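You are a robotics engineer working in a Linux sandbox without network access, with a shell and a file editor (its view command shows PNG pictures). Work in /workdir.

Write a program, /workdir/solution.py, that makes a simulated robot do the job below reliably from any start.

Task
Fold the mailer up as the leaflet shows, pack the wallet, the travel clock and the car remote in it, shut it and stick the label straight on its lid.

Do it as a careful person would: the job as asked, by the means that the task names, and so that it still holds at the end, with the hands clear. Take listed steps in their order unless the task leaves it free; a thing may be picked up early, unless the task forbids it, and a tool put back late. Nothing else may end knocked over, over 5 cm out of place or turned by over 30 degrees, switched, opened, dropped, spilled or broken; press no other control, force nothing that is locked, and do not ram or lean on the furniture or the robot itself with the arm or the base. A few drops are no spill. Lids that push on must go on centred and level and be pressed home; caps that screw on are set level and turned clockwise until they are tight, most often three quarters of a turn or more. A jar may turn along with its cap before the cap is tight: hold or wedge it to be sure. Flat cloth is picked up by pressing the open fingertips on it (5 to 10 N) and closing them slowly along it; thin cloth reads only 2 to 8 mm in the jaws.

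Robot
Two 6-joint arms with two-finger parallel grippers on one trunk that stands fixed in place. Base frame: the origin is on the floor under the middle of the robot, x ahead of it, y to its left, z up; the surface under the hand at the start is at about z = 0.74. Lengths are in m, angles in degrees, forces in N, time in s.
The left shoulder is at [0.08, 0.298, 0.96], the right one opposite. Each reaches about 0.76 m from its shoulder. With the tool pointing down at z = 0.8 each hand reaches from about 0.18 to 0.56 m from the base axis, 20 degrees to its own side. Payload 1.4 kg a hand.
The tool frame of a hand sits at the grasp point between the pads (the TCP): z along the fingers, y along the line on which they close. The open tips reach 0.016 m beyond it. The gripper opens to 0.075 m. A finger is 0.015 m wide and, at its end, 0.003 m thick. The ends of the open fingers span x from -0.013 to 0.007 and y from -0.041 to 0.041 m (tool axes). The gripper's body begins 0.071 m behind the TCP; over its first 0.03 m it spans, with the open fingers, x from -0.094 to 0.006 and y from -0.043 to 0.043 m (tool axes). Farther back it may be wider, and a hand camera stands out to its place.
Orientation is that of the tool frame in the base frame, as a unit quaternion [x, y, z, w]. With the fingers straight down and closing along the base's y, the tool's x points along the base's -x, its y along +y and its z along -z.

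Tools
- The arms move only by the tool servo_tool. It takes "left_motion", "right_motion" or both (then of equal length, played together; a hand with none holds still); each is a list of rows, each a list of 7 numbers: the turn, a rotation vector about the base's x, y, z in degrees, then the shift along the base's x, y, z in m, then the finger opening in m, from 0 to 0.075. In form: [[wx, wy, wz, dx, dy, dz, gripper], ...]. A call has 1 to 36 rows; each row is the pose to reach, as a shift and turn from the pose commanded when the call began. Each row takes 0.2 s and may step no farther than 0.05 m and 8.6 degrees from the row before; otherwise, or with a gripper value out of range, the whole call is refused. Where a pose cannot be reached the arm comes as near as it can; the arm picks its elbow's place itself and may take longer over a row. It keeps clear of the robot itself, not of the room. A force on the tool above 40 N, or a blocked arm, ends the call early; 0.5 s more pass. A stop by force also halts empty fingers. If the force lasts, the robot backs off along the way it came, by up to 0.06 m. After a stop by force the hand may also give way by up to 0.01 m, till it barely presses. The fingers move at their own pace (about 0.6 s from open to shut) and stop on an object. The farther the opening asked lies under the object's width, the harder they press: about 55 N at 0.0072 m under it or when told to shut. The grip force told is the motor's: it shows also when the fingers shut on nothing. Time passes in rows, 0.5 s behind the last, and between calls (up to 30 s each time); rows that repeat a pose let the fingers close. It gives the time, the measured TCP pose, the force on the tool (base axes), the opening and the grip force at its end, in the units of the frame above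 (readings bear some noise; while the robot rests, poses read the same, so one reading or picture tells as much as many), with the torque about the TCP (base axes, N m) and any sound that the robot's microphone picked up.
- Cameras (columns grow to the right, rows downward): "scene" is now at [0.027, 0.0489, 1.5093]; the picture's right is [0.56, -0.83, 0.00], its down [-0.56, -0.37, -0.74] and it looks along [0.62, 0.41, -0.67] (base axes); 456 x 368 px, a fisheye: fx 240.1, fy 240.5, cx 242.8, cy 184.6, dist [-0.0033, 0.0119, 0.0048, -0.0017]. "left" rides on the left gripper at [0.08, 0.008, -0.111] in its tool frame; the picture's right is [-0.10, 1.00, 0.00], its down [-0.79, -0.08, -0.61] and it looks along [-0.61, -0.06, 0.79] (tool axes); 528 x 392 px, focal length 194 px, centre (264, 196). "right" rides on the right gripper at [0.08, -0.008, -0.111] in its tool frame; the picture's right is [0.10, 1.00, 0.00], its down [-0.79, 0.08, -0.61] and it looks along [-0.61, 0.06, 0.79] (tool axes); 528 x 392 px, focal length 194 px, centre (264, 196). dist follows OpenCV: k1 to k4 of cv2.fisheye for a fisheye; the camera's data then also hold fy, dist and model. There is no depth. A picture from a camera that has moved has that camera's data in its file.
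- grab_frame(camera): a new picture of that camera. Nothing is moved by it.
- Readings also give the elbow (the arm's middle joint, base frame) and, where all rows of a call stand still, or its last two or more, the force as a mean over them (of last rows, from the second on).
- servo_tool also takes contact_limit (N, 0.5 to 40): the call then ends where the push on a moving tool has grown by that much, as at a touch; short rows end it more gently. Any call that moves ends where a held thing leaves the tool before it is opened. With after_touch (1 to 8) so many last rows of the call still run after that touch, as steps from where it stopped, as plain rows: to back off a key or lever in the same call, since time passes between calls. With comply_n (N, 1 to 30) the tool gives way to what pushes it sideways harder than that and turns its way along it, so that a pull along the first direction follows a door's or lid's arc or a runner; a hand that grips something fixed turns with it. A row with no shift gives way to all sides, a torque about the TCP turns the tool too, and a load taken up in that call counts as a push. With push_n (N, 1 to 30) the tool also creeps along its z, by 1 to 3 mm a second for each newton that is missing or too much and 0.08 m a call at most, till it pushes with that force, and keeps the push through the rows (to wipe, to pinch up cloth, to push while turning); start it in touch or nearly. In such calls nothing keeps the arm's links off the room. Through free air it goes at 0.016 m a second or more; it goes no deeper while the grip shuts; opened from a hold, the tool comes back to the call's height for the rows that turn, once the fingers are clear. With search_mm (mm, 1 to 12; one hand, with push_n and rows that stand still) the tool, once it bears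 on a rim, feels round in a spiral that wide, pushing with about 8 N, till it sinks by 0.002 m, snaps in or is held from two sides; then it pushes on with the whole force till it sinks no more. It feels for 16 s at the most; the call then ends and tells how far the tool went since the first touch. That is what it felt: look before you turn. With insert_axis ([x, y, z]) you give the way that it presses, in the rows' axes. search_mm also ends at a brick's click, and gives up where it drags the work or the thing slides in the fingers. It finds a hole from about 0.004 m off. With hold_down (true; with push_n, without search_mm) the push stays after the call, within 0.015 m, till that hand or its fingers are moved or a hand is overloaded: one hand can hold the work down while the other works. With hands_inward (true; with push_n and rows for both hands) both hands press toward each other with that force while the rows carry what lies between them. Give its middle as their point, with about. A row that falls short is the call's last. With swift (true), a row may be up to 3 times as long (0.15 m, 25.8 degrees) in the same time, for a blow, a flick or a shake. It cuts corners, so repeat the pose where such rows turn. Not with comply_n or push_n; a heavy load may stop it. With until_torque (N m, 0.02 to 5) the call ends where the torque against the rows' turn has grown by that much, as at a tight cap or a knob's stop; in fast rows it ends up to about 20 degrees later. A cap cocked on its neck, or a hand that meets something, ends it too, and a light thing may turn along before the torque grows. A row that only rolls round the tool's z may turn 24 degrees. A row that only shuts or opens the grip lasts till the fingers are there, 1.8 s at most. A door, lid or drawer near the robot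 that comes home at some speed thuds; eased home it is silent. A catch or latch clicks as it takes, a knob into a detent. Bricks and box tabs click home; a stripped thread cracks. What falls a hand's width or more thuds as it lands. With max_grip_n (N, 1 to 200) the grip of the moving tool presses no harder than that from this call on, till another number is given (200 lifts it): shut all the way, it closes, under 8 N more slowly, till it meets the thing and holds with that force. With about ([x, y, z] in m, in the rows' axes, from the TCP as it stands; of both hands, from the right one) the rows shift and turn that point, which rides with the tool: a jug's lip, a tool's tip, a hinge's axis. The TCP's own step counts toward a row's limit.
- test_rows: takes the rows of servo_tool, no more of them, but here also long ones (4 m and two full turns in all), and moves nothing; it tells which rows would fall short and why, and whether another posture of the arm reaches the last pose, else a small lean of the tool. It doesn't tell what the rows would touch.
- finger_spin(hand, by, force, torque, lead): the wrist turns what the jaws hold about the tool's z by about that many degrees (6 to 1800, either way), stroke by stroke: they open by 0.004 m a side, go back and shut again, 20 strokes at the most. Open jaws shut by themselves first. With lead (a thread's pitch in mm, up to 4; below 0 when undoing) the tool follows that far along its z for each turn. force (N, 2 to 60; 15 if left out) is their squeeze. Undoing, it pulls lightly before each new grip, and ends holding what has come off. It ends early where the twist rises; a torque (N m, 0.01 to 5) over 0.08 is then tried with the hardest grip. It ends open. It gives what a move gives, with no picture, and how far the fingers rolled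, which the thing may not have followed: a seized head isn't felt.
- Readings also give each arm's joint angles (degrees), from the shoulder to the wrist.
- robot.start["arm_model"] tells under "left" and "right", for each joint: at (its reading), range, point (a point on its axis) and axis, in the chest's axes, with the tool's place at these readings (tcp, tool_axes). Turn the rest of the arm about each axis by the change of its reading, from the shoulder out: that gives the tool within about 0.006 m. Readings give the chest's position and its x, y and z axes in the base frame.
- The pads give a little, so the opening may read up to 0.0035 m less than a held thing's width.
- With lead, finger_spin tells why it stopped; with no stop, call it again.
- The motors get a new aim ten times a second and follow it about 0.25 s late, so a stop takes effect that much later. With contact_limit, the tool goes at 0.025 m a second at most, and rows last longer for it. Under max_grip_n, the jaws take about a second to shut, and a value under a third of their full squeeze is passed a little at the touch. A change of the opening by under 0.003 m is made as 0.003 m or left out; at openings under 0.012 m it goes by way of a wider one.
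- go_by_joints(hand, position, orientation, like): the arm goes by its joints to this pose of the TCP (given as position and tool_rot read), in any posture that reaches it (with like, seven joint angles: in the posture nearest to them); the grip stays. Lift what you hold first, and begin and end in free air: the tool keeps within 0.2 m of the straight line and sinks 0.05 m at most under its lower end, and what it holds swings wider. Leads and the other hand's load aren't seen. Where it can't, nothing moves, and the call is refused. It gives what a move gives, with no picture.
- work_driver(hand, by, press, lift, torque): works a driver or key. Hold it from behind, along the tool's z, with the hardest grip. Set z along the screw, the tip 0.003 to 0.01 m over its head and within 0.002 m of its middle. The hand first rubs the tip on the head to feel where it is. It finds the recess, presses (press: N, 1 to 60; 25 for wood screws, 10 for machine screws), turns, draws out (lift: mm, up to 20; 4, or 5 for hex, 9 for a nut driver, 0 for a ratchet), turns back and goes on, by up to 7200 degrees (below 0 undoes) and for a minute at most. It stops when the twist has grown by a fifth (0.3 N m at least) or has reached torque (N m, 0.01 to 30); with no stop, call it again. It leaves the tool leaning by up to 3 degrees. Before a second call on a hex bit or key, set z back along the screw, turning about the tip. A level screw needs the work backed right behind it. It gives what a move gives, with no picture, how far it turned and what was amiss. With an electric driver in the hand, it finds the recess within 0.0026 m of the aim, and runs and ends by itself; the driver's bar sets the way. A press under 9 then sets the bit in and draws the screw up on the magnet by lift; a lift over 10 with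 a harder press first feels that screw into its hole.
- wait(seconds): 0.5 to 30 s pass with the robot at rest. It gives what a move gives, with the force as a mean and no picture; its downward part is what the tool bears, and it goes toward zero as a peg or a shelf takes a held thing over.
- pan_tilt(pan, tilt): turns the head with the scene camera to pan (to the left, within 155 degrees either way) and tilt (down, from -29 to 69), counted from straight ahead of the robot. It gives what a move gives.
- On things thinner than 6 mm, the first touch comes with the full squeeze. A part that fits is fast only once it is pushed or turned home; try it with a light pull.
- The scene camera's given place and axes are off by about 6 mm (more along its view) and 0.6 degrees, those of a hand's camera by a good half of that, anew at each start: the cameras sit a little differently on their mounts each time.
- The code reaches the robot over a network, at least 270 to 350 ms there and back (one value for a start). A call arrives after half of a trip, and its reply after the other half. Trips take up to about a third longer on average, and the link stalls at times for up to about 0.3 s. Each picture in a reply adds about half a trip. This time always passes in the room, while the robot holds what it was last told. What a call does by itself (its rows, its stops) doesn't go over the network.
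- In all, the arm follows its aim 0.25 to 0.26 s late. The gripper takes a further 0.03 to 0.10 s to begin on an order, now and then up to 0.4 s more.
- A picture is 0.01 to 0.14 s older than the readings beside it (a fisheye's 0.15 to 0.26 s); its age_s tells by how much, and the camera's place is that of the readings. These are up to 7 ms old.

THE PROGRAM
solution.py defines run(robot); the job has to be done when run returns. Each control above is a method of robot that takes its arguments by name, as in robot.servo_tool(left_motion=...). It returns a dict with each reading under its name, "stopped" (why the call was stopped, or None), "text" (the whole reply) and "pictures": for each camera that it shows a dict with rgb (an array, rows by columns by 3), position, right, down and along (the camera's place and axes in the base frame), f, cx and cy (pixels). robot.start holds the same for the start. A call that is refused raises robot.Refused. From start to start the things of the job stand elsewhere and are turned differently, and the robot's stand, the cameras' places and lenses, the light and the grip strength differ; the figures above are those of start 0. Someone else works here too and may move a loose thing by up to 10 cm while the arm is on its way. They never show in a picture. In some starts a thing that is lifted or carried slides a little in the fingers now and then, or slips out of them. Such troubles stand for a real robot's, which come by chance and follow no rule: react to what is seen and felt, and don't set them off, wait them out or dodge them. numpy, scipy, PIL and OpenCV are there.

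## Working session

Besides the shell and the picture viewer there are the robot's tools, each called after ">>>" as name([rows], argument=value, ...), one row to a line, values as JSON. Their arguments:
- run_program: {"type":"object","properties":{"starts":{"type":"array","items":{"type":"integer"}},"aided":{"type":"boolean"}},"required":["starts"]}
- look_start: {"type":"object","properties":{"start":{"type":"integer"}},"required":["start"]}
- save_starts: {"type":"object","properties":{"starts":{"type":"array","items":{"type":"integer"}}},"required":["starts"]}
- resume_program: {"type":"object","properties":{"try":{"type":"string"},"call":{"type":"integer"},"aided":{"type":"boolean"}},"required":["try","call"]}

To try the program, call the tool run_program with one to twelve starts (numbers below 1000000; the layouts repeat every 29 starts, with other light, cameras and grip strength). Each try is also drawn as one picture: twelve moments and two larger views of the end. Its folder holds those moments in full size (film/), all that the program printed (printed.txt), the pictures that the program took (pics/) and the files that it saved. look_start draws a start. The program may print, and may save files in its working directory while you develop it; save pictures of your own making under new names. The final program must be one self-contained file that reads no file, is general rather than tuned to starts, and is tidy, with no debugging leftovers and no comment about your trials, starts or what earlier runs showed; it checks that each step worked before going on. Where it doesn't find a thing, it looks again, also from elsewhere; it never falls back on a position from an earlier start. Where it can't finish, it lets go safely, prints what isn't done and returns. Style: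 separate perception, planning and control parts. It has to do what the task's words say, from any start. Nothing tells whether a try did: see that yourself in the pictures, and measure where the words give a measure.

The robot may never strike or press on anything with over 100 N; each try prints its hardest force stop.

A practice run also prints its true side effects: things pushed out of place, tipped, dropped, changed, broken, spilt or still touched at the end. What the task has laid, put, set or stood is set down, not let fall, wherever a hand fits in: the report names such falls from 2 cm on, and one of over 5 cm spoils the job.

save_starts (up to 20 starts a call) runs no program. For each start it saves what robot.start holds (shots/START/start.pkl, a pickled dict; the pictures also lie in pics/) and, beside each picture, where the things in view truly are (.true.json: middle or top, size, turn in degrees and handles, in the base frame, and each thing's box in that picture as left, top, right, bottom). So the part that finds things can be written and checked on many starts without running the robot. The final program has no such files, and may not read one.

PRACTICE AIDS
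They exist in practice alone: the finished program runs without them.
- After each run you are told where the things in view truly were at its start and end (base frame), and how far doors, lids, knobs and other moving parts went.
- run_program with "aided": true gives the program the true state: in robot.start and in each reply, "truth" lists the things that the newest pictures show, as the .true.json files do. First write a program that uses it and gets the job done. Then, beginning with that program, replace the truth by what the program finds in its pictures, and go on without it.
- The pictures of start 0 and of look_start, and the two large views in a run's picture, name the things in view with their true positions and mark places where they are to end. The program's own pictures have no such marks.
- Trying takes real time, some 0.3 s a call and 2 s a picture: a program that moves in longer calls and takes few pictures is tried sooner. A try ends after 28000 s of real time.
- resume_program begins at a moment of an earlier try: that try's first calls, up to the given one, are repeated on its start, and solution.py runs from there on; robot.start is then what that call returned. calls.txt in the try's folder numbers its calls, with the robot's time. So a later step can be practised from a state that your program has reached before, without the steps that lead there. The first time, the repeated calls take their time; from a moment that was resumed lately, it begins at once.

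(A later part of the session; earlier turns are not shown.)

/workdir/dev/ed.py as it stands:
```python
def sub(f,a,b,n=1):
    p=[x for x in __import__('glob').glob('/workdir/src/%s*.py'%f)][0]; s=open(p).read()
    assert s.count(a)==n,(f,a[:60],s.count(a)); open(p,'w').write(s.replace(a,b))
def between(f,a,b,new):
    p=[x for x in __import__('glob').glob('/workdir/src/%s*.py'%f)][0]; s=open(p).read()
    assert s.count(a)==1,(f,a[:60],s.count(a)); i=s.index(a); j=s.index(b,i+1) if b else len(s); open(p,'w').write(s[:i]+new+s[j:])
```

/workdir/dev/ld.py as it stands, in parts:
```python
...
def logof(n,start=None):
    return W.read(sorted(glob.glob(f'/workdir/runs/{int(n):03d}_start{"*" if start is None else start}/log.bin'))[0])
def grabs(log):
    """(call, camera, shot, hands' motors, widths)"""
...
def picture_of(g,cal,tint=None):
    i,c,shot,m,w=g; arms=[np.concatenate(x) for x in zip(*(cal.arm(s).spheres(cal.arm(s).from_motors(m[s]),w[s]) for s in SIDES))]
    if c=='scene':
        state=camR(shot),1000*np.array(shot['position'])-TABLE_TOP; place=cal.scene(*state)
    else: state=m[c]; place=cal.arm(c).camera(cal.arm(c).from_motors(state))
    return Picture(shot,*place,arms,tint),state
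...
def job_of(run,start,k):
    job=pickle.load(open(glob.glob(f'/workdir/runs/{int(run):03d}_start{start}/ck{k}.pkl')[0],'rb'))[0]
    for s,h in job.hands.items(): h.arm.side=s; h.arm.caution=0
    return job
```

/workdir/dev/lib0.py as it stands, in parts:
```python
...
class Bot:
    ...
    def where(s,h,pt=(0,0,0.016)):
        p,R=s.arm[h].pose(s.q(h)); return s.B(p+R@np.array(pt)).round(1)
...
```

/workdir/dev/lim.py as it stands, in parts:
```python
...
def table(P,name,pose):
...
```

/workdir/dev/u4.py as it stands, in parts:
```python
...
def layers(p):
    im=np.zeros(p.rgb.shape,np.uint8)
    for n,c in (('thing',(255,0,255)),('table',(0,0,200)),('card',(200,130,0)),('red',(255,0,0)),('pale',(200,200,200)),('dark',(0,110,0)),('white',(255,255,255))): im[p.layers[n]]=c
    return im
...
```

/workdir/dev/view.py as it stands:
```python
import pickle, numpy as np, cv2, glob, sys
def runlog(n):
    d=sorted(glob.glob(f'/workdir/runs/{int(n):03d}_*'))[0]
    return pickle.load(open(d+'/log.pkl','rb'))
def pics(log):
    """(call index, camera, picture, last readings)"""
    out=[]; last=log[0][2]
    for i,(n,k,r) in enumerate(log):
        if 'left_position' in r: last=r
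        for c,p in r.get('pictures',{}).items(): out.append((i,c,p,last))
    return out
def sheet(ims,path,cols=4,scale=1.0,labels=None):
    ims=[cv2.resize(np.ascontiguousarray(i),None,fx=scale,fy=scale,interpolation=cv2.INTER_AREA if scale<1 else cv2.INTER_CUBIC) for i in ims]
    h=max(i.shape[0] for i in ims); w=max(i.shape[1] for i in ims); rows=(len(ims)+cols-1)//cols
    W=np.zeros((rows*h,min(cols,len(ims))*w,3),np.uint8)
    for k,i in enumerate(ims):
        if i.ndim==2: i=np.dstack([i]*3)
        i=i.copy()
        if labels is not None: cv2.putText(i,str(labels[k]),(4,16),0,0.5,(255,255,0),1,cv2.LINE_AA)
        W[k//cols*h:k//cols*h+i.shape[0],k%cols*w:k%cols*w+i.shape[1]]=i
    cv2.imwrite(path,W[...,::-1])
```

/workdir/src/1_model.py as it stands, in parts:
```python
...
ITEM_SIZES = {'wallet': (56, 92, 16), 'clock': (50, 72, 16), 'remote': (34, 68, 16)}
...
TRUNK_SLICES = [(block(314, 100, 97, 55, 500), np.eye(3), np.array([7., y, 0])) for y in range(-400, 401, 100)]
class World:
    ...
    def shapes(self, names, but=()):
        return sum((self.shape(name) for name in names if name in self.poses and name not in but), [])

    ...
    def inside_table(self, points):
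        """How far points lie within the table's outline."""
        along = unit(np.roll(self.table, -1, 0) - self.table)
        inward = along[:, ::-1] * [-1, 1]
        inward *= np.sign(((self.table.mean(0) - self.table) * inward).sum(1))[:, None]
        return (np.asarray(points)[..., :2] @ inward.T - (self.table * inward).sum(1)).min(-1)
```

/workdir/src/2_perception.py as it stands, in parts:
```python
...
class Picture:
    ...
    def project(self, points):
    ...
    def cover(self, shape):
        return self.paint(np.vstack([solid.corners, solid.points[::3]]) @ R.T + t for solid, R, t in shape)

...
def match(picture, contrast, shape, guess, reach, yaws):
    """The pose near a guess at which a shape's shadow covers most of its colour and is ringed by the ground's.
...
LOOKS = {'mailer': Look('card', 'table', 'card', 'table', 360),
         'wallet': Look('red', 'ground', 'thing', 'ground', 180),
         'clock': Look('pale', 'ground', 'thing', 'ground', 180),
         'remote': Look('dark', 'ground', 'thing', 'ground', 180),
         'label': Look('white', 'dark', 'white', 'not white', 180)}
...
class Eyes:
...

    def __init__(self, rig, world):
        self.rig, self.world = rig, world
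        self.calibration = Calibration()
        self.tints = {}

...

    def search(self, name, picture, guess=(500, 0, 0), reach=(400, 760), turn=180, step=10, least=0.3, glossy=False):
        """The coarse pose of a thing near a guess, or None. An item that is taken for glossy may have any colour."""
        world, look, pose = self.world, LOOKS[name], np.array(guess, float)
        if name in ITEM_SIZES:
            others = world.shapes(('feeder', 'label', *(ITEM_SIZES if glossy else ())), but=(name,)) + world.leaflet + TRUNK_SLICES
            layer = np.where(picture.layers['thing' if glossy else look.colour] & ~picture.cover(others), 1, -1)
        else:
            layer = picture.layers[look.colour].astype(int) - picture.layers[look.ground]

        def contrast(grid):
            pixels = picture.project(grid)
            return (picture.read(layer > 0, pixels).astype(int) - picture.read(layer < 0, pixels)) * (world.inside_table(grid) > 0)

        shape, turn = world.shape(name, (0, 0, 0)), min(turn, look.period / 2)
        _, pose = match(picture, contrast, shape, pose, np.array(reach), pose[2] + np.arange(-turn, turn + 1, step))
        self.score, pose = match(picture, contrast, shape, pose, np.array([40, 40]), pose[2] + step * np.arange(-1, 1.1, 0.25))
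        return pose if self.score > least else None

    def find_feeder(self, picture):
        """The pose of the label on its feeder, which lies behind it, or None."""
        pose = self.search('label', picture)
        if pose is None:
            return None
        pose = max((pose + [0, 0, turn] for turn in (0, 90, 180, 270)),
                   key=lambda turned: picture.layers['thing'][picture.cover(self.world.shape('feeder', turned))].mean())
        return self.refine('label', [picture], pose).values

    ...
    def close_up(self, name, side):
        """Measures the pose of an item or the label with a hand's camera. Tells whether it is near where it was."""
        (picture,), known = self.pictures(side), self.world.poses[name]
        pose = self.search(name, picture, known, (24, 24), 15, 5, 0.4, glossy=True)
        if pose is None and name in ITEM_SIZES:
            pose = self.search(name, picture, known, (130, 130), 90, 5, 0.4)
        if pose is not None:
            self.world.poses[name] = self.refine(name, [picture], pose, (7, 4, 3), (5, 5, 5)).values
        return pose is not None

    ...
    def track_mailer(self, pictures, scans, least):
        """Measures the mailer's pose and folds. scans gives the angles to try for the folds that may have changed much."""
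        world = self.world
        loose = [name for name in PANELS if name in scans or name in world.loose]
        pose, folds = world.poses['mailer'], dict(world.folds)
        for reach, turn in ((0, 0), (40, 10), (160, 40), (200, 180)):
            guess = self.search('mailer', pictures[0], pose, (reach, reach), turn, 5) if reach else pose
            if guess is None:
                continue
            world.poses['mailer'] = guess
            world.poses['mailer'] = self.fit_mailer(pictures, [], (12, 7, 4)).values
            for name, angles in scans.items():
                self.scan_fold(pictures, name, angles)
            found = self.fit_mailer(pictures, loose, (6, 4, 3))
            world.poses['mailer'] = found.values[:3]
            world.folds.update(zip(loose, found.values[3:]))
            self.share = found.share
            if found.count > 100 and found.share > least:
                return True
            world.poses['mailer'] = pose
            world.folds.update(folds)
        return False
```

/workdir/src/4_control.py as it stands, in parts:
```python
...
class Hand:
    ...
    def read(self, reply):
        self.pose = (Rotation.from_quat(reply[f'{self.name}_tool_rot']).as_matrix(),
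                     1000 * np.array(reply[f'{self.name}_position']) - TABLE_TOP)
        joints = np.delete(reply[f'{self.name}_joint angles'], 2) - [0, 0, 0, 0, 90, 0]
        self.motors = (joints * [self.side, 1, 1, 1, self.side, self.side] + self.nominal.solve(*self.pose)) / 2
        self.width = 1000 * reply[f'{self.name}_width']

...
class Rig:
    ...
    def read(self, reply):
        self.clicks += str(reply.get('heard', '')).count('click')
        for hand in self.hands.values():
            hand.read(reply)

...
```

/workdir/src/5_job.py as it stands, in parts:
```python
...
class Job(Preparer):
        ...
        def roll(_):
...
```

```bash
cd /workdir; cat src/4_control.py; cat dev/ld.py; cat dev/devrun.py
```

```text
# ======================================================================================================================
# Control
# ======================================================================================================================

NOTHING = np.zeros((0, 4))


class Hand:
    """One arm: its readings, its last waypoint and what its motors were last told.

    The joints are springs with friction. The motors are told to go beyond a waypoint by what the wanted force bends the
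    arm, and to lead in the way that each joint last turned.
    """

    LAG = np.array([0.15, 0.28, 0.24, 0.17, 0.22, 0.2])
    MOST_GIVE = 10.3                        # of the shoulder, beyond which the arm counts as blocked

    def __init__(self, side):
        self.side, self.name = side, NAME[side]
        self.arm = self.nominal = Arm(side)
        self.load = NOTHING

    def read(self, reply):
        self.pose = (Rotation.from_quat(reply[f'{self.name}_tool_rot']).as_matrix(),
                     1000 * np.array(reply[f'{self.name}_position']) - TABLE_TOP)
        joints = np.delete(reply[f'{self.name}_joint angles'], 2) - [0, 0, 0, 0, 90, 0]
        self.motors = (joints * [self.side, 1, 1, 1, self.side, self.side] + self.nominal.solve(*self.pose)) / 2
        self.width = 1000 * reply[f'{self.name}_width']

    def rest(self, grip):
        """Takes the measured pose as the commanded one."""
        self.sent, self.lead, self.grip = self.nominal.solve(*self.pose), np.zeros(6), grip
        self.settle(self.arm.from_motors(self.sent))

    def settle(self, q):
        R, p = self.arm.tool(q)
        self.q, self.aim = q, Aim(p, R, self.grip, depth=16)

    def bent_motors(self):
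        """The motors' angles, less what the links give under the load that the motors' springs show."""
        return self.motors - Arm.SAG * (self.sent - self.LAG * self.lead - self.motors) / (Arm.GIVE - Arm.SAG)

    def tool(self):
        return self.arm.tool(self.arm.from_motors(self.bent_motors()))

    def miss(self):
        """The way from where the tool's point is to where it should be."""
        R, p = self.tool()
        return self.aim.point - p - R @ self.aim.at

    def spheres(self):
        return self.arm.spheres(self.q, max(self.grip, self.width), self.load)

    def solve(self, R, p):
        q = self.arm.solve(R, p).clip(Arm.LOW, Arm.HIGH)
        if np.linalg.norm(self.arm.tool(q)[1] - p, axis=-1).max() > 10:
            raise Trouble(f'the {self.name} hand cannot reach that far')
        return q

    def steps(self, q, grip, torques=0):
        """Rows of motor angles and opening that go through joint angles."""
        rows, give = [], Arm.GIVE * torques
        give /= np.maximum(1, np.abs(give[..., 1:2]) / self.MOST_GIVE)
        for joints, motors in zip(q, self.arm.to_motors(q) + give):
            self.lead, self.q = np.clip(self.lead + (joints - self.q) / 0.08, -1, 1), joints
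            rows.append([*(motors + self.LAG * self.lead).clip(Arm.LOW + [0, 0, 5, 0, 0, 0], Arm.HIGH), grip])
        self.grip = grip
        return rows

    def rows_for(self, aim):
        (R0, p0), (R, p) = self.aim.tool, aim.tool
        effort = np.r_[aim.force - self.aim.force, 10 * (aim.torque - self.aim.torque)]
        need = max(np.linalg.norm(p - p0) / aim.pace, np.linalg.norm(turn_between(R0, R)) / 6, np.linalg.norm(effort) / 2.5)
        return max(1, int(np.ceil(need - 1e-6)))

    def straight_to(self, aim, count, dwell):
        share = np.minimum(np.arange(1, count + dwell + 1) / count, 1)[:, None]
        R0, p0 = self.aim.tool
        R = rotation(share * turn_between(R0, aim.axes)) @ R0
        point, force, torque = (a + share * (b - a) for a, b in ((p0 + R0 @ aim.at, aim.point), (self.aim.force, aim.force),
                                                                 (self.aim.torque, aim.torque)))
        q = self.solve(R, point - R @ aim.at)
        rows = self.steps(q, aim.grip, self.arm.torques(self.arm.links(q), point, force, torque))
        self.aim = aim
        return rows

    def by_joints(self, route, grip, pace):
        rows = []
        for a, b in zip(route, route[1:]):
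            R, p = self.arm.tool(np.linspace(a, b, 11))
            need = max(np.linalg.norm(np.diff(p, axis=0), axis=1).max() / pace,
                       np.linalg.norm(turn_between(R[:-1], R[1:]), axis=1).max() / 7.5)
            count = int(np.ceil(10 * need + 0.5))
            share = np.minimum(np.arange(1, count + 2) / (count - 0.5), 1)[:, None]
            rows += self.steps(a + share * (b - a), grip)
        self.settle(route[-1])
        return rows


class Rig:
    """Both arms and the cameras."""

    def __init__(self, robot, world):
        self.robot, self.world = robot, world
        self.hands = {side: Hand(side) for side in SIDES}
        self.clicks = 0
        self.read(robot.start)
        for hand in self.hands.values():
            hand.rest(hand.width)
            self.anchor(hand)

    def read(self, reply):
        self.clicks += str(reply.get('heard', '')).count('click')
        for hand in self.hands.values():
            hand.read(reply)

    def grab(self, camera):
        name = NAME.get(camera, camera)
        return self.robot.grab_frame(camera=name)['pictures'][name]

    def turn_head(self, pan, tilt):
        self.read(self.robot.pan_tilt(pan=pan, tilt=tilt))
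        self.read(self.robot.wait(seconds=0.5))

    def anchor(self, hand):
        """Makes sure of the commanded pose, from which all rows count. The hand is in free air."""
        R, p = hand.nominal.tool(hand.sent)
        self.read(self.robot.go_by_joints(hand=hand.name, position=((p + TABLE_TOP) / 1000).tolist(),
                                          orientation=Rotation.from_matrix(R).as_quat().tolist()))
        hand.adrift = False

    def play(self, rows, **options):
        """Sends each hand's rows of motor angles and opening. The shorter list waits at its end."""
        count = max(map(len, rows.values()))
        tracks = {side: np.array([[*self.hands[side].sent, r[0][6]], *r] + [r[-1]] * (count - len(r))) for side, r in rows.items()}
        splits = np.ones(count)
        for side, track in tracks.items():
            R, p = self.hands[side].nominal.tool(track[:, :6])
            splits = np.max([splits, np.linalg.norm(np.diff(p, axis=0), axis=1) / 45,
                             np.linalg.norm(turn_between(R[:-1], R[1:]), axis=1) / 8.2], axis=0)
        times = np.concatenate([n + np.arange(1, k + 1) / k for n, k in enumerate(np.ceil(splits).astype(int))])
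        tracks = {side: np.stack([np.interp(times, np.arange(count + 1), column) for column in track.T], 1)
                  for side, track in tracks.items()}
        while count := min(36, *map(len, tracks.values())):
            done = self.send({side: track[:count] for side, track in tracks.items()}, options)
            tracks = {side: track[done:] for side, track in tracks.items()}

    def send(self, tracks, options):
        """One call. Gives the number of rows done: after a slip from the jaws the rest is still to do."""
        motions = {}
        for side, track in tracks.items():
            hand = self.hands[side]
            (R0, p0), (R, p) = hand.nominal.tool(hand.sent), hand.nominal.tool(track[:, :6])
            motions[f'{hand.name}_motion'] = np.hstack([turn_between(R0, R), (p - p0) / 1000, track[:, 6:].clip(0, 75) / 1000]).tolist()
            hand.sent = track[-1, :6]
        reply = self.robot.servo_tool(**motions, **options)
        self.read(reply)
        stop = reply['stopped'] or next((key for key in reply if 'out of reach' in key), None)
        if not stop:
            return len(track)
        if 'held thing' not in stop or any(len(self.hands[side].load) for side in tracks):
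            for hand in self.hands.values():
                hand.rest(hand.grip if hand.width > hand.grip else hand.width)
                hand.adrift = True
                hand.arm.caution += 4 * stop.startswith(f'{hand.name} hand out of reach')
            raise Trouble(stop)
        done, back = int(re.search(r'row (\d+)', stop)[1]), {}
        for side, hand in self.hands.items():
            goal = tracks[side][done - 1] if side in tracks else [*hand.sent, hand.grip]
            hand.sent, hand.adrift = hand.nominal.solve(*hand.pose), True
            back[side] = list(np.linspace([*hand.sent, goal[6]], goal, 6)[1:])
        self.play(back)
        return done

    def move(self, plans, **options):
        """Takes hands straight through their waypoints; in step if they have equally many."""
        plans = {side: aims for side, aims in plans.items() if aims}
        groups = [list(plans)] if len(set(map(len, plans.values()))) == 1 else [[side] for side in plans]
        rows = {side: [] for side in plans}
        try:
            for group in groups:
                for aims in zip(*(plans[side] for side in group)):
                    count = max(self.hands[side].rows_for(aim) for side, aim in zip(group, aims))
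                    for side, aim in zip(group, aims):
                        rows[side] += self.hands[side].straight_to(aim, count, max(a.dwell for a in aims))
        except Trouble:
            for hand in self.hands.values():
                hand.settle(hand.arm.from_motors(hand.motors))
            raise
        if rows:
            self.play(rows, **options)

    def follow(self, side, aims):
        """Takes a hand through waypoints, and sees to it that it gets to those with a stay."""
        start = 0
        for count, aim in enumerate(aims, 1):
            if aim.stay:
                self.move({side: aims[start:count]})
                self.trim(side, unit(aim.force)[None], limit=1 + 2 * np.linalg.norm(aim.force))
                self.read(self.robot.wait(seconds=aim.stay))
                start = count
        self.move({side: aims[start:]})

    def travel(self, side, aim, but=(), pace=35):
        """Takes a hand through free air to a waypoint."""
        hand = self.hands[side]
        route = arm_route(hand, hand.solve(*aim.tool), max(aim.grip, hand.width), self.world.obstacles(but), self.hands[-side])
        rows = hand.by_joints(route, aim.grip, pace)
        self.play({side: rows + rows[-1:] * aim.dwell})
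        if hand.adrift:
            self.anchor(hand)

    def trim(self, side, directions, tolerance=2, limit=12):
        """Corrects the force of the last waypoint till the tool's point is there, as seen along some directions."""
        hand = self.hands[side]
        for _ in range(3):
            miss = directions @ hand.miss()
            if np.linalg.norm(miss) < tolerance:
                break
            levers = hand.arm.torques(hand.arm.links(hand.q), hand.aim.point, directions)
            give = 1000 * (levers * np.radians(Arm.GIVE)) @ levers.T
            force = hand.aim.force + np.linalg.solve(give, miss) @ directions
            self.move({side: [hand.aim.but(force=force * min(1, limit / np.linalg.norm(force)), dwell=2)]})

    def set_down(self, side):
        """Lowers what a hand carries till it touches something."""
        hand = self.hands[side]
        R, p = hand.tool()
        hand.settle(hand.arm.solve(R, p))
        with contextlib.suppress(Trouble):
            self.move({side: [Aim((*p[:2], 20), R, hand.grip, depth=16, pace=5)]}, contact_limit=5)

    def withdraw(self, side):
        """Eases off, lets go and draws the fingers back, wherever they are."""
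        hand = self.hands[side]
        if len(hand.load) and hand.width > 20:
            self.set_down(side)
        R, p = hand.tool()
        here = Aim(p, R, hand.grip, depth=16, dwell=1)
        opened = here.but(grip=min(75, hand.width + 14), dwell=3)
        ways = [opened.shifted(way, dwell=0) for way in (-70 * R[:, 2], (0, 0, 70), -30 * R[:, 2])]
        hand.load = NOTHING
        hand.settle(hand.arm.solve(R, p))
        self.move({side: [here, opened] + [way for way in ways if hand.arm.slack(hand.arm.solve(*way.tool)) > 1][:1]})
import sys,glob,pickle,time; sys.path.insert(0,'/workdir/dev')
for _f in sorted(glob.glob('/workdir/src/[0-9]*.py')): exec(compile(open(_f).read(),_f,'exec'))
np.set_printoptions(suppress=True,precision=2,linewidth=200)
from view import sheet, runlog, pics
from util import camR, truth, load
def overlay(p,shape,scale=2,col=(255,255,0),im=None):
    if im is None: im=cv2.resize(np.clip(p.rgb,0,255).astype(np.uint8),None,fx=scale,fy=scale,interpolation=cv2.INTER_CUBIC)
    o,l,u,n=p.silhouette(shape)
    for a in u: cv2.circle(im,tuple((((a+.5)*scale-.5)*8).astype(int)),5,col,-1,cv2.LINE_AA,3)
    return im
NOARMS=(np.zeros((0,3)),np.zeros(0))
import wrap as W
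def logof(n,start=None):
    return W.read(sorted(glob.glob(f'/workdir/runs/{int(n):03d}_start{"*" if start is None else start}/log.bin'))[0])
def grabs(log):
    """(call, camera, shot, hands' motors, widths)"""
    H={s:Hand(s) for s in SIDES}; out=[]
    for i,n,k,r in log:
        if n=='mark': continue
        if 'left_position' in r:
            for h in H.values(): h.read(r)
        if n=='grab_frame':
            c=k['camera']; out.append((i,{'left':LEFT,'right':RIGHT}.get(c,c),r['pictures'][c],{s:H[s].motors for s in SIDES},{s:H[s].width for s in SIDES}))
    return out
def picture_of(g,cal,tint=None):
    i,c,shot,m,w=g; arms=[np.concatenate(x) for x in zip(*(cal.arm(s).spheres(cal.arm(s).from_motors(m[s]),w[s]) for s in SIDES))]
    if c=='scene':
        state=camR(shot),1000*np.array(shot['position'])-TABLE_TOP; place=cal.scene(*state)
    else: state=m[c]; place=cal.arm(c).camera(cal.arm(c).from_motors(state))
    return Picture(shot,*place,arms,tint),state
def alltruth(s):
    return {n:np.array([1000*t['centre'][0],1000*t['centre'][1],t['yaw']]) for n,t in truth(s%29).items() if 'yaw' in t and 'centre' in t}
import types
_m=types.ModuleType('sol'); _m.__dict__.update(globals()); sys.modules['sol']=_m
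def job_of(run,start,k):
    job=pickle.load(open(glob.glob(f'/workdir/runs/{int(run):03d}_start{start}/ck{k}.pkl')[0],'rb'))[0]
    for s,h in job.hands.items(): h.arm.side=s; h.arm.caution=0
    return job
"""dev run: logs, compares vision with the truth, may put the truth in its place, checkpoints"""
import os,traceback
TN={'mailer front wall':'front','mailer back wall':'back','mailer lid':'lid','mailer tuck flap':'tuck'}
for _s in('left','right'): TN.update({f'mailer {_s} outer wall':f'{_s} outer',f'mailer {_s} wall top':f'{_s} top',f'mailer {_s} inner wall':f'{_s} inner',f'mailer {_s} lid wing':f'{_s} wing',f'mailer {_s} back ear':f'{_s} back ear',f'mailer {_s} front ear':f'{_s} front ear'})
TI={'wallet':'wallet','clock':'travel clock','remote':'car remote','label':'label','mailer':'mailer'}
def short(n): return ''.join(w[0] for w in n.split()) if ' ' in n else n[:2]
def devrun(robot,upto=99,aid=True,ck=None,k=None,after=None,replan=False,patience=3):
    r=W.Rec(robot); out=open('dev.txt','w',buffering=1); S={'G':None,'k':0}
    def log(*a): print(f'{r.n:3d} {r.time:5.0f}',*a,file=out)
    r.log=log
    if ck:
        job,S=pickle.load(open(ck,'rb')); [(setattr(h.arm,'side',s),setattr(h.arm,'caution',0)) for s,h in job.hands.items()]; job.rig.robot=r; job.planner.pinch=getattr(job.planner,'pinch',(0,90)); job.planner.stages=work_stages(job.planner.pinch or (0,90)); r.n=S['n']; S['k']=S['k'] if k is None else k; replan and job.planner.plan_places()
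    else: job=Job(r)
    def tp(n):
        t=r.truth.get(TI[n])
        if not t: return None
        p=np.array([1000*t['centre'][0],1000*t['centre'][1],t['yaw']-90*(n in ITEM_SIZES)])
        if S['G'] is not None:
            a,b=S['G']; p=np.r_[to_world(a,to_local(b,p*[1,1,0]))[:2],p[2]+a[2]-b[2]]
        return p
    def tf(since): return {TN[n]:t['now'] for n,t in r.truth.items() if n in TN and t['at']>=since}
    def fs(F): return ' '.join(f'{short(n)}={v:.0f}' for n,v in F.items() if abs(v)>2.5 and not (job.folds[n]==90 and abs(v-90)<6.5 and ' ' in n and 'wing' not in n))
    def track(self,pictures,scans,least):
        before=(job.poses['mailer'].copy(),dict(job.folds),set(job.world.loose)); t0=time.process_time(); ok=TRACK(self,pictures,scans,least); F=tf(r.n-2); P=tp('mailer')
        r.mark('look',dict(before=before,scans={k:list(v) for k,v in scans.items()},pose=P,folds=F,got=(job.poses['mailer'],dict(job.folds)),holds=list(job.holds),places=[(p.axes,p.origin,p.tint) for p in pictures],arms=[np.concatenate(x) for x in zip(*(h.spheres() for h in job.hands.values()))],table=job.world.table))
        if P is None: log('look',ok,job.poses['mailer'].round(),f'sh {self.share:.2f}',fs(job.folds)); return ok
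        d=pose_change(P,job.poses['mailer']); bad={n:job.folds[n]-v for n,v in F.items() if abs(job.folds[n]-v)>4}
        log('look',list(scans),P.round(),'moved',pose_change(before[0],P).round(),'true',fs(F),'| est',fs({n:job.folds[n] for n in {*scans,*job.world.loose} if n not in F}),'| err',d.round(1),fs(bad),f'sh {self.share:.2f} {time.process_time()-t0:.1f}s','' if ok else 'LOST')
        if aid:
            if np.abs(d*[1,1,2]).max()>3: job.poses['mailer']=P
            job.folds.update({n:F[n] for n in bad}); ok=True
        CK(); return ok
    def CK():
        S['n']=r.n; job.rig.robot=None; st=job.planner.stages; job.planner.stages=None; pickle.dump((job,S),open(f'cl{r.n}.pkl','wb')); job.rig.robot=r; job.planner.stages=st
    job.__class__.CK=staticmethod(CK)
    def close(self,name,side,*a):
        b=job.poses[name]; ok=CLOSE(self,name,side,*a); P=tp(name)
        if P is not None:
            e=lambda p:(lambda d:np.r_[d[:2],wrap(d[2],180)].round(1))(pose_change(P,p)); log('close',name,ok,round(float(self.score),2),'scene err',e(b),'err',e(job.poses[name]))
        return ok
    TRACK,CLOSE=Eyes.track_mailer,Eyes.close_up; Eyes.track_mailer=track; Eyes.close_up=close
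    def traced(cls,name,f=lambda *a:a):
        g=getattr(cls,name)
        def h(self,*a,**k):
            log('>',name,*f(*a)); return g(self,*a,**k)
        setattr(cls,name,h)
    traced(Worker,'back_off'); traced(Preparer,'put_aside',lambda n,s:[n]); traced(Preparer,'carry',lambda n,s,a:[n,s,a[1].point.round(),'w',round(job.hands[s].width,1)]); traced(Planner,'raking'); traced(Planner,'drag_stroke',lambda ro:[ro[0].round(),ro[-1].round()])
    SIB,FSL=Eyes.sees_in_box,Eyes.find_stuck_label
    def rel(n):
        L,M=r.truth.get(TI[n]),r.truth['mailer']
        if L and r.n-L['at']<4: return to_local(np.array([1000*M['centre'][0],1000*M['centre'][1],M['yaw']]),np.array(L['centre'])*1000-TABLE_TOP).round(1),round(wrap(L['yaw']-M['yaw'],180)),'tilt',L.get('tilt'),L.get('foot_top_z')
        return ('unseen',)
    def sib(self,n): ok=SIB(self,n); log('in box',n,ok,round(float(self.score),2),*rel(n)); return ok
    def fsl(self,g): x=FSL(self,g); log('label',None if x is None else pose_change(g,x).round(1),round(float(self.score),2),*rel('label')); return x
    Eyes.sees_in_box,Eyes.find_stuck_label=sib,fsl
    TRIM=Rig.trim; BO=Worker.back_off; S.setdefault('bo',0)
    def trim(self,side,d,**k):
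        h=self.hands[side]; a=(d@h.miss()).round(1); f=np.linalg.norm(h.aim.force); t=fs(tf(r.n)); TRIM(self,side,d,**k); log('   trim',a,'>',(d@h.miss()).round(1),f'F {f:.1f}>{np.linalg.norm(h.aim.force):.1f}',t,'>',fs(tf(r.n)))
    Rig.trim=trim; GO=Worker.go_on
    def go_on(self,plans):
        GO(self,plans)
        for side,v in plans.items():
            if any(a.force[2]<-28 for a in v):
                g=lambda x:r.truth.get('mailer '+x,{}).get('now',np.nan); s=NAME[side]
                log(f"   press {s} {-v[-1].force[2]:.0f} {v[1].grip} F{r.last[s+'_contact_force'][2]:.0f} i{g(s+' inner wall'):.1f} b{g('back wall'):.1f}",self.rig.clicks)
    Worker.go_on=go_on
    def attempt(self,step,*a):
        try: step(*a); return True
        except Trouble as e:
            log('   INTERRUPTED',e); S['bo']+=1
            if S['bo']>patience: raise RuntimeError('too many interruptions')
            self.back_off(); return False
    Worker.attempt=attempt
    steps=job.steps(); res='OK'
    try:
        for k in range(S['k'],min(upto,len(steps))):
            title,f=steps[k]; S.update(k=k,n=r.n); job.rig.robot=None; pickle.dump((job,S),open(f'ck{k}.pkl','wb')); job.rig.robot=r; log('==',k,title)
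            job.insist(f)
            if k==1:
                T=tp('mailer'); log('cal',job.eyes.misfits.round(1),job.eyes.calibration.errors.round(1),len(job.eyes.calibration.placings))
                if T is not None: S['G']=(job.poses['mailer'].copy(),T); log('gauge',pose_change(T,job.poses['mailer']).round(1))
            if k==2: log('places',job.planner.pinch,{k:tuple(map(int,v)) for k,v in job.planner.places.items()})
        if after: after(job,r,log)
    except Exception as e:
        res=f'FAIL {title}: {e!r}'; log(res,traceback.format_exc() if not isinstance(e,Trouble) else '')
    try: job.back_off(); job.eyes.pictures('scene',*SIDES); log('end',' '.join(f'{short(n)}={v:.0f}' for n,v in tf(r.n-2).items()),*rel('label')); job.park()
    except Exception as e: log('park',repr(e))
    print(res,round(r.time)); log('END',res)

def snap(job,r,log,tag,side=None,cams=('scene',)):
    job.eyes.pictures(*cams); F={TN[n]:t['now'] for n,t in r.truth.items() if n in TN and t['at']>=r.n-len(cams)+1}; tab=''
    if side and job.folds[part(side,'outer')]!=90 and all(part(side,n) in F for n in('outer','top','inner')):
        o,t,i=(F[part(side,n)] for n in('outer','top','inner')); tab='tab '+str(([98,1.5]+72*cs(o)+6*cs(o+t)+73*cs(o+t+i)).round(1))
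    log(tag,' '.join(f'{short(n)}={v:.0f}' for n,v in F.items() if abs(v)>2.5 and not(job.folds[n]==90 and ' ' in n and 'wing' not in n)),tab,*(() if side is None else ('miss',(job.hands[side].miss()@frame(job.poses['mailer'])[0]).round(1),'w',round(job.hands[side].width,1),r.last[NAME[side]+'_gripper_force'],r.last[NAME[side]+'_contact_force'])))
```

```bash
cd /workdir; head -60 runs/126_start61/dev.txt | cut -c1-220; cat dev/i3.py
```

```text
  2     2 == 0 find the things
  8    14 == 1 measure the arms
 61   112 cal [0.1 1.  0.3 1.2 0.9 1.4 0.8 1.  0.8 1.1 0.6 1.7 1.3 1.2 1.3 1.  0.8 0.2] [ 0.   0.  -0.2 -1.1  1.5 -2.3  0.2 -0.1 -0.   1.8  0.5  2.9  0.2 -0.7  0.   2.6  0.6  0.8 -0.4  0.1  0.4 -4.1 -0.  -3.7 -0.   0.1 -
 61   112 gauge [ 8.5 -5.  -0.4]
 61   112 == 2 lay the blank straight
 62   112 > put_aside remote
 63   112 > raking remote
 65   129 close remote False 0.18 scene err [  43.2 1062.5   38.7] err [  43.2 1062.5   38.7]
 67   134 > raking remote
 69   141 close remote False 0.18 scene err [  59.2 1062.5   38. ] err [  59.2 1062.5   38. ]
 71   145 > raking remote
 73   152 close remote False 0.18 scene err [  39.7 1062.4   38.5] err [  39.7 1062.4   38.5]
 75   157 > raking remote
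 77   163 close remote False 0.18 scene err [  39.3 1062.2   38.7] err [  39.3 1062.2   38.7]
 79   168 > raking remote
 81   174 close remote False 0.18 scene err [  58.2 1062.6   37.8] err [  58.2 1062.6   37.8]
 82   179    INTERRUPTED the remote is out of reach
 82   179 > back_off
 83   179 > put_aside wallet
 86   185 close wallet True 0.85 scene err [-1.2 -0.5  0.4] err [-2.   0.5 -0.1]
 88   192 > carry wallet -1 [392. 401.   7.] w 48.4
 92   206 > drag_stroke [454. -36. -96.] [410.  35. -90.]
100   231 look [] [423.  23. -91.] moved [ 13. -12.  -1.] true  | est  | err [-0.2  0.3  0.2]  sh 0.96 0.1s 
100   231 places (0, 90) {'prise': (410, 35, -90), 'front': (410, 35, -90), 'back': (410, 35, -90), 'walls': (410, -5, -82), 'right': (380, 35, -82), 'left': (380, -45, -98), 'pack': (425, 15, -90), 'shut': (410, 35, -90
100   231 == 3 raise the inner walls
108   252 look [] [423.  23. -91.] moved [ 0. -0. -0.] true  | est  | err [-1.   0.5  0.2]  sh 0.97 0.1s 
119   291 look ['right inner'] [423.  23. -91.] moved [ 1. -0. -0.] true ri=47 | est  | err [-0.1 -0.4  0.2]  sh 0.95 0.1s 
130   330 look ['left inner'] [423.  23. -91.] moved [ 0.  0. -0.] true ri=47 li=48 | est  | err [-0.1 -0.   0.1]  sh 0.95 0.1s 
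130   330 == 4 break the long creases
138   351 look [] [423.  23. -91.] moved [ 0.  0. -0.] true ri=47 li=48 | est  | err [-1.  -0.6  0.1]  sh 0.95 0.1s 
153   402 look ['front'] [424.  23. -91.] moved [ 2.  1. -0.] true ri=71 fr=36 li=54 | est  | err [-0.1  0.6 -0. ]  sh 0.83 0.1s 
168   457 look ['back'] [423.  23. -91.] moved [-1. -1.  0.] true ri=72 li=54 | est fr=35 ba=27 | err [-0.3  1.   0.3]  sh 0.81 0.2s 
178   483 look [] [411.  -3. -82.] moved [ 1.  2. -0.] true ri=72 li=54 | est fr=36 ba=27 | err [-1.3 -0.2  0.3]  sh 0.82 0.1s 
178   483 == 5 raise the long walls
181   502    trim [1.5] > [1.5] F 1.3>1.3 ri=71 rbe=-4 li=18 > ri=71 rbe=-4 li=18
187   523 look ['back'] [410.  -3. -81.] moved [0. 0. 1.] true ri=71 li=54 | est fr=36 li=8 ba=80 | err [-0.9 -0.9 -0.5]  sh 0.79 0.2s 
193   544    trim [10.1] > [5.7] F 3.5>8.0 rfe=-4 ri=71 fr=138 lfe=-4 ba=81 li=7 > rfe=-13 ri=71 fr=143 lfe=-13 ba=81 li=7
199   559 look ['front'] [412.  -3. -82.] moved [ 3.  1. -1.] true ri=71 li=54 | est fr=84 li=8 ba=80 | err [-0.3  0.7  0.1]  sh 0.81 0.1s 
204   570 look [] [411.  -4. -81.] moved [-1. -2.  1.] true ri=53 li=54 | est fr=85 li=8 ba=79 | err [-0.1 -0.2 -0.4]  sh 0.90 0.1s 
204   570 == 6 build the right side
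212   591 look [] [411.  -4. -81.] moved [0. 0. 0.] true ri=53 li=54 | est fr=84 li=7 ba=80 | err [-0.8  0.3 -0.4]  sh 0.90 0.1s 
221   616 look [] [382.  35. -82.] moved [ 2. -0. -0.] true ri=53 fr=89 ba=79 li=6 | est li=54 | err [-1.8 -0.1  0.3]  sh 0.79 0.1s 
226   626 look [] [381.  35. -82.] moved [ 1.  0. -0.] true ri=53 li=54 | est fr=85 li=8 ba=78 | err [-0.3 -0.   0.1]  sh 0.90 0.1s 
231   636 look [] [381.  33. -82.] moved [ 0. -2. -0.] true ri=53 ba=87 li=11 | est fr=85 li=54 | err [-1.1  0.5  0.5]  sh 0.82 0.1s 
236   654    trim [-8.7] > [-0.5] F 2.8>0.4 rbe=155 fr=85 ba=86 li=12 > rbe=143 fr=85 ba=86 li=12
242   666 look ['right back ear'] [381.  33. -82.] moved [ 1. -0. -0.] true ri=53 rbe=84 ba=86 li=12 | est fr=85 li=53 | err [-0.2 -0.7  0.4] rbe=-4 sh 0.79 0.1s 
247   674 look [] [380.  32. -82.] moved [-1. -0. -0.] true ri=53 rbe=84 li=54 | est fr=85 li=7 ba=80 | err [ 0.3 -0.   0.3]  sh 0.89 0.1s 
253   687 look [] [381.  31. -82.] moved [ 1. -1. -0.] true ri=53 fr=90 ba=79 li=54 li=6 | est rbe=85 | err [-1.  -0.9  0.6]  sh 0.79 0.1s 
258   706    trim [-8.5] > [-1.2] F 2.7>0.5 rfe=157 ri=53 rbe=84 fr=90 ba=79 > rfe=147 ri=53 rbe=84 fr=90 ba=79
264   717 look ['right front ear'] [381.  31. -82.] moved [ 1.  1. -1.] true rfe=85 ri=53 fr=90 ba=79 li=6 | est li=50 rbe=86 | err [-0.3 -1.4  0.7]  sh 0.81 0.2s 
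271   738 look ['right outer'] [381.  31. -81.] moved [0. 1. 0.] true rfe=85 ri=52 fr=90 ba=79 li=6 | est ro=28 li=51 rbe=86 | err [-0.4 -1.1 -0.1]  sh 0.78 0.1s 
274   759    STOP stopped in row 28 (right hand): the held thing left the tool; the commanded pose is now the measured one
281   786    press right 30 9.4 F32 i108.3 b79.0 0
282   795    NOTE heard click
282   795    press right 31 9.1 F31 i99.2 b79.8 1
290   813 look [] [379.  31. -81.] moved [-2.  1.  0.] true rt=82 ri=98 li=54 | est fr=88 li=6 ba=87 | err [ 0.1  0.1 -0.4] rt=8 ri=-8 sh 0.76 0.1s 
290   813 == 7 build the left side
298   834 look [] [379.  31. -81.] moved [-0. -0.  0.] true rt=82 ri=98 li=54 | est fr=88 li=4 ba=88 | err [-0.9 -0.9 -0.3] rt=8 ri=-8 sh 0.77 0.1s 
307   860 look [] [380. -42. -97.] moved [0. 3. 1.] true rt=82 ri=98 fr=90 ba=88 li=54 li=5 | est  | err [-1.7 -2.3 -0.7] rt=8 ri=-8 sh 0.69 0.1s 
310   875    trim [0.5] > [0.5] F 2.8>2.8 rt=82 ri=98 fr=89 ba=90 lbe=148 li=5 > rt=82 ri=98 fr=89 ba=90 lbe=148 li=5
from ld import *
D=pickle.load(open('/workdir/dev/items.pkl','rb')); res={n:[] for n in ITEM_SIZES}
for name,g,cal,world,tint,tr,m in D[int(sys.argv[1])::int(sys.argv[2])]:
    world.poses['label']=world.poses['feeder']; p,_=picture_of(g,cal,tint); E=Eyes(None,world)
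    for n,P in tr.items():
        if m and np.linalg.norm(P[:2]-np.array(m['centre'][:2])*1000)<70 and P[3]>9: continue
        cov=p.cover(world.shape(n,P[:3])); hid=1-(p.layers['not card']|p.layers['card'])[cov].mean()
        f=E.search(n,p,least=-1); e=np.linalg.norm(f[:2]-P[:2]); s=E.score
        keep=p.layers[LOOKS[n].colour]; p.layers[LOOKS[n].colour]=keep&~(cv2.dilate(np.uint8(cov),np.ones((9,9)))>0)
        f2=E.search(n,p,least=-1); res[n].append((s,e,E.score,hid)); p.layers[LOOKS[n].colour]=keep
        if e>25 or s<0.44 or E.score>0.25: print(name,g[0],n,P.round(),f'hid {hid:.2f} s {s:.2f} e {e:.0f} F {E.score:.2f}',f2.round())
for n,a in res.items(): a=np.array(a); print(n,len(a),np.percentile(a[:,0],[0,5,50]),np.percentile(a[:,2],[50,95,100]))
```

```bash
cd /workdir/dev; cat > i7.py <<'E'
from ld import *
job=job_of(126,61,2); log=logof(126,61); G=grabs(log); E=job.eyes; world=job.world
print(world.table.round(), job.poses)
for g in G:
    if g[1]!='scene' or not (g[0]<8 or 58<g[0]<84): continue
    p,_=picture_of(g,E.calibration,E.tints['scene'])
    f=E.search('remote',p,least=-1); s=E.score
    t=E.search('remote',p,(360,-309,0),(20,20),least=-1); s2=E.score
    t3=E.search('remote',p,(360,-309,0),(20,20),least=-1,glossy=True); s3=E.score
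    print(g[0],f.round(),round(s,2),'| true',t.round(),round(s2,2),round(s3,2),'inside',world.inside_table(f).round())
    if g[0] in (62,61):
        im=np.clip(p.rgb,0,255).astype(np.uint8); im2=im.copy(); im2[p.layers['dark']]=(255,0,255); 
        others = world.shapes(('feeder', 'label')) + world.leaflet + TRUNK_SLICES
        im2[p.cover(others)]//=2
        pts=np.concatenate([np.linspace(a,b,60) for a,b in zip(world.table,np.roll(world.table,-1,0))]); 
        out=cv2.resize(np.hstack([im,im2]),None,fx=2,fy=2,interpolation=cv2.INTER_NEAREST)
        for u in p.project(np.c_[pts,np.zeros(len(pts))]): cv2.circle(out,tuple((2*u).astype(int)),1,(255,255,0),-1)
        cv2.imwrite('/workdir/v/a.png',out[...,::-1])
E
python i7.py
```

```text
[[ 183. -823.]
 [ 909. -826.]
 [ 914.  751.]
 [ 188.  754.]] {'mailer': array([453.54, -35.95, -96.39]), 'label': array([ 329.19, -472.14,  255.42]), 'feeder': array([ 329.19, -472.14,  255.42]), 'wallet': array([275.26, 150.87, -96.43]), 'clock': array([289.18, 363.36,  41.38]), 'remote': array([ 368.05, -298.16,   51.29])}
7 [ 354. -309.   45.] 0.56 | true [ 356. -309.   45.] 0.59 0.6 inside 169.0
60 [405. 740. -90.] 0.4 | true [ 356. -309.   45.] 0.58 0.59 inside 13.0
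61 [401. 736. -90.] 0.41 | true [ 356. -309.   45.] 0.57 0.58 inside 17.0
62 [401. 740. -90.] 0.41 | true [ 356. -309.   45.] 0.57 0.58 inside 13.0
63 [405. 740. -90.] 0.41 | true [ 356. -309.   45.] 0.57 0.58 inside 13.0
67 [425. 740. -90.] 0.41 | true [ 356. -309.   45.] 0.58 0.59 inside 13.0
71 [425. 740. -90.] 0.41 | true [ 356. -309.   45.] 0.58 0.6 inside 13.0
75 [409. 740. -90.] 0.41 | true [ 356. -309.   45.] 0.59 0.6 inside 13.0
79 [425. 740. -90.] 0.43 | true [ 356. -309.   45.] 0.57 0.59 inside 13.0
83 [401. 740. -90.] 0.41 | true [ 356. -309.   45.] 0.57 0.58 inside 13.0
```

View /workdir/v/a.png

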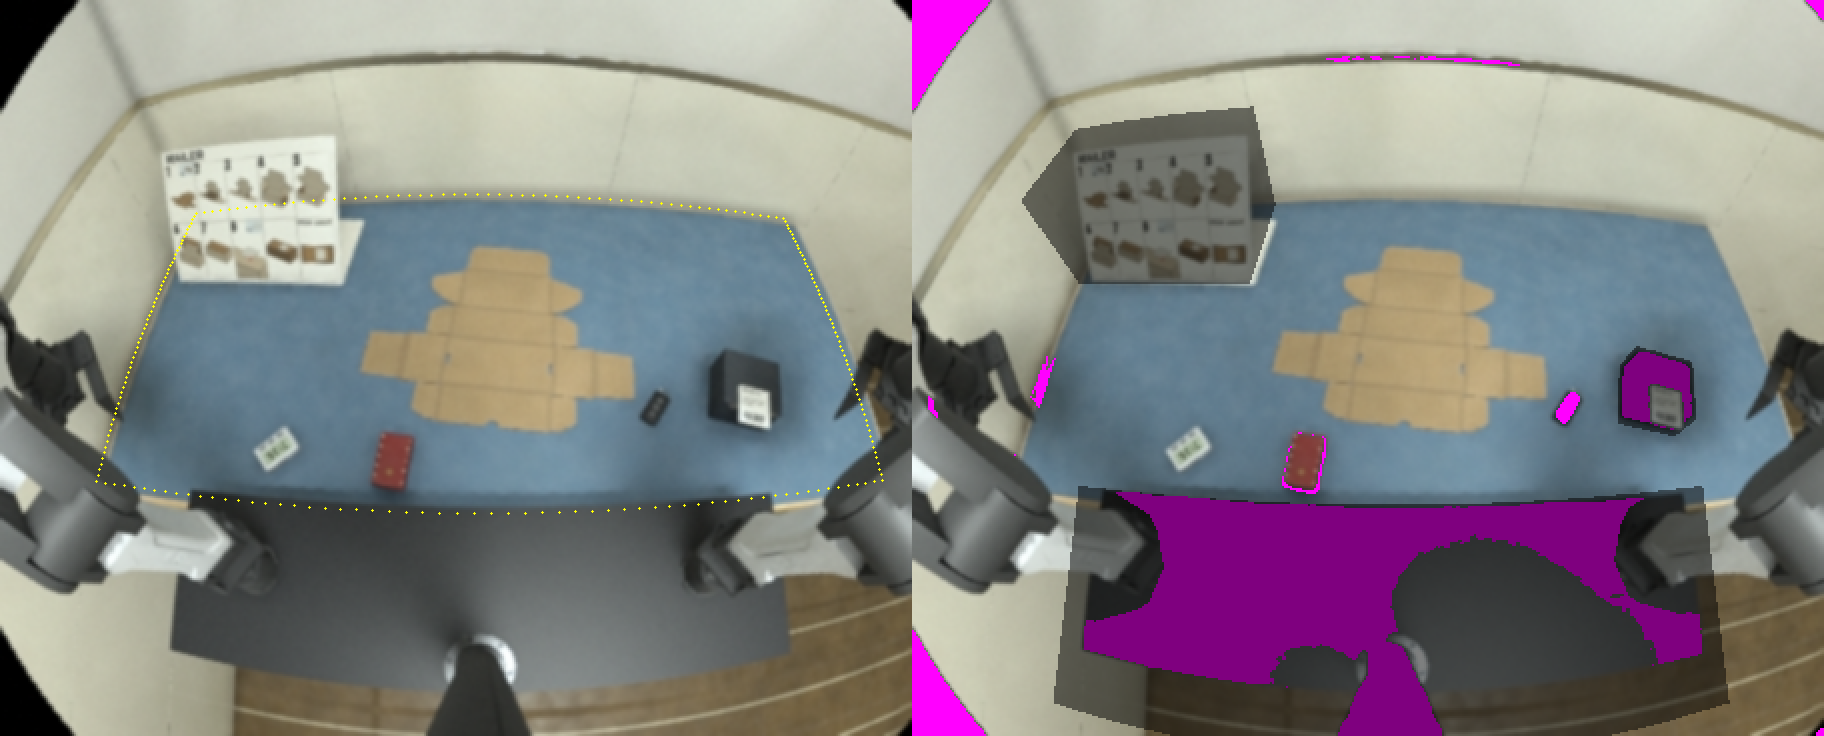

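```bash
cd /workdir; cp -r src src_126; cat > /tmp/e.py <<'E'
exec(open('/workdir/dev/ed.py').read())
between(2,"    def search(self, name","    def find_feeder",'''    def search(self, name, picture, guesses=THIRDS, reach=(400, 260), turn=180, step=10, least=0.3, glossy=False):
        """The coarse pose of a thing near one of some guesses, or None. An item taken for glossy may have any colour."""
        world, look = self.world, LOOKS[name]
        if name in ITEM_SIZES:
            others = world.shapes(('feeder', 'label', *(ITEM_SIZES if glossy else ())), but=(name,)) + world.leaflet + TRUNK_SLICES
            layer = np.where(picture.layers['thing' if glossy else look.colour] & ~picture.cover(others), 1, -1)
        else:
            layer = picture.layers[look.colour].astype(int) - picture.layers[look.ground]
        shape, turn = world.shape(name, (0, 0, 0)), min(turn, look.period / 2)

        def contrast(grid):
            pixels = picture.project(grid)
            clear = np.minimum(*(world.inside_table(grid + [0, y, 0]) for y in (-30, 30))) > 0      # of the walls' shadows
            return (picture.read(layer > 0, pixels).astype(int) - picture.read(layer < 0, pixels)) * clear

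        def best_near(guess):
            _, pose = match(picture, contrast, shape, guess, np.array(reach), guess[2] + np.arange(-turn, turn + 1, step))
            return match(picture, contrast, shape, pose, np.array([40, 40]), pose[2] + step * np.arange(-1, 1.1, 0.25))

        self.score, pose = max(map(best_near, np.array(guesses, float)), key=lambda found: found[0])
        return pose if self.score > least else None

''')
sub(2,'''    def __init__(self, rig, world):
        self.rig, self.world = rig, world
        self.calibration''','''    THIRDS = ((500, -500, 0), (500, 0, 0), (500, 500, 0))       # of the table

    def __init__(self, rig, world):
        self.rig, self.world = rig, world
        self.calibration''')
sub(2,"picture, known, (24, 24)","picture, [known], (24, 24)")
sub(2,"picture, known, (130, 130)","picture, [known], (130, 130)")
sub(2,"pictures[0], pose, (reach, reach)","pictures[0], [pose], (reach, reach)")
E
python /tmp/e.py; cd dev; sed -i 's/(360,-309,0),(20,20)/[(360,-309,0)],(20,20)/g' i7.py; python i7.py | tail -10; nproc; (for k in 0 1; do python i3.py $k 2 > /tmp/i3_$k.txt & done; wait); cat /tmp/i3_*.txt | cut -c1-150
```

```text
7 [ 358. -306.   45.] 0.57 | true [ 356. -309.   45.] 0.59 0.6 inside 173.0
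60 [ 358. -310.   45.] 0.56 | true [ 356. -309.   45.] 0.58 0.59 inside 173.0
61 [ 358. -310.   45.] 0.54 | true [ 356. -309.   45.] 0.57 0.58 inside 173.0
62 [ 358. -310.   45.] 0.54 | true [ 356. -309.   45.] 0.57 0.58 inside 173.0
63 [ 358. -310.   45.] 0.55 | true [ 356. -309.   45.] 0.57 0.58 inside 173.0
67 [ 358. -306.   45.] 0.56 | true [ 356. -309.   45.] 0.58 0.59 inside 173.0
71 [ 358. -306.   45.] 0.56 | true [ 356. -309.   45.] 0.58 0.6 inside 173.0
75 [ 358. -306.   45.] 0.57 | true [ 356. -309.   45.] 0.59 0.6 inside 173.0
79 [ 358. -310.   45.] 0.55 | true [ 356. -309.   45.] 0.57 0.59 inside 173.0
83 [ 358. -310.   45.] 0.54 | true [ 356. -309.   45.] 0.57 0.58 inside 173.0
2
115_start24 7 clock [589. 369.  -4.   8.] hid 0.00 s 0.91 e 8 F 0.25 [563. 131.  88.]
117_start10 201 clock [347. 399. -40.   8.] hid 0.00 s 0.89 e 6 F 0.27 [ 536. -214.   78.]
117_start10 201 remote [ 628. -186.   34.    8.] hid 0.00 s 0.28 e 23 F 0.18 [136. 202.   0.]
117_start20 109 clock [571. 552. -94.   8.] hid 0.00 s 0.87 e 5 F 0.25 [504. -47.  62.]
118_start1 101 clock [488. 375. -50.   8.] hid 0.00 s 0.90 e 5 F 0.26 [575. 146. -75.]
118_start1 384 clock [488. 375. -50.   8.] hid 0.00 s 0.90 e 5 F 0.25 [ 547. -131.   75.]
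118_start14 208 clock [ 518.  319. -255.    8.] hid 0.00 s 0.91 e 6 F 0.27 [ 500. -154.  -62.]
118_start14 379 clock [ 518.  319. -255.    8.] hid 0.00 s 0.91 e 6 F 0.26 [674. -24.  38.]
118_start19 74 clock [509. 454.  33.   8.] hid 0.00 s 0.90 e 3 F 0.25 [567. 186. -70.]
118_start2 382 clock [523. 280. -84.   8.] hid 0.00 s 0.94 e 9 F 0.25 [ 547. -131.   68.]
118_start4 273 clock [354. 417. -31.   8.] hid 0.00 s 0.89 e 8 F 0.28 [520. -91.   0.]
118_start9 281 clock [590. 444. -75.   8.] hid 0.00 s 0.90 e 10 F 0.28 [ 516. -127.  -10.]
wallet 104 [0.59 0.62 0.67] [0.17 0.18 0.18]
clock 94 [0.79 0.86 0.9 ] [0.23 0.26 0.28]
remote 79 [0.28 0.48 0.56] [0.18 0.23 0.24]
115_start24 75 clock [589. 369.  -4.   8.] hid 0.00 s 0.90 e 8 F 0.25 [563. 131.  88.]
117_start10 207 remote [ 628. -186.   34.    8.] hid 0.00 s 0.18 e 847 F 0.18 [136. 504.   0.]
117_start3 188 clock [271. 347.  42.   8.] hid 0.00 s 0.91 e 11 F 0.27 [ 492. -202.  -68.]
118_start1 205 clock [488. 375. -50.   8.] hid 0.00 s 0.90 e 5 F 0.26 [ 544. -178.   75.]
118_start14 394 clock [ 518.  319. -255.    8.] hid 0.00 s 0.92 e 6 F 0.28 [674. -24.  38.]
118_start15 115 clock [ 315.  443. -214.    8.] hid 0.00 s 0.89 e 6 F 0.26 [563. 162. -78.]
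118_start15 235 clock [ 315.  443. -214.    8.] hid 0.00 s 0.90 e 6 F 0.25 [520. -55. -58.]
wallet 103 [0.58 0.62 0.68] [0.17 0.18 0.18]
clock 91 [0.85 0.86 0.9 ] [0.23 0.25 0.28]
remote 78 [0.18 0.48 0.56] [0.19 0.23 0.25]
```

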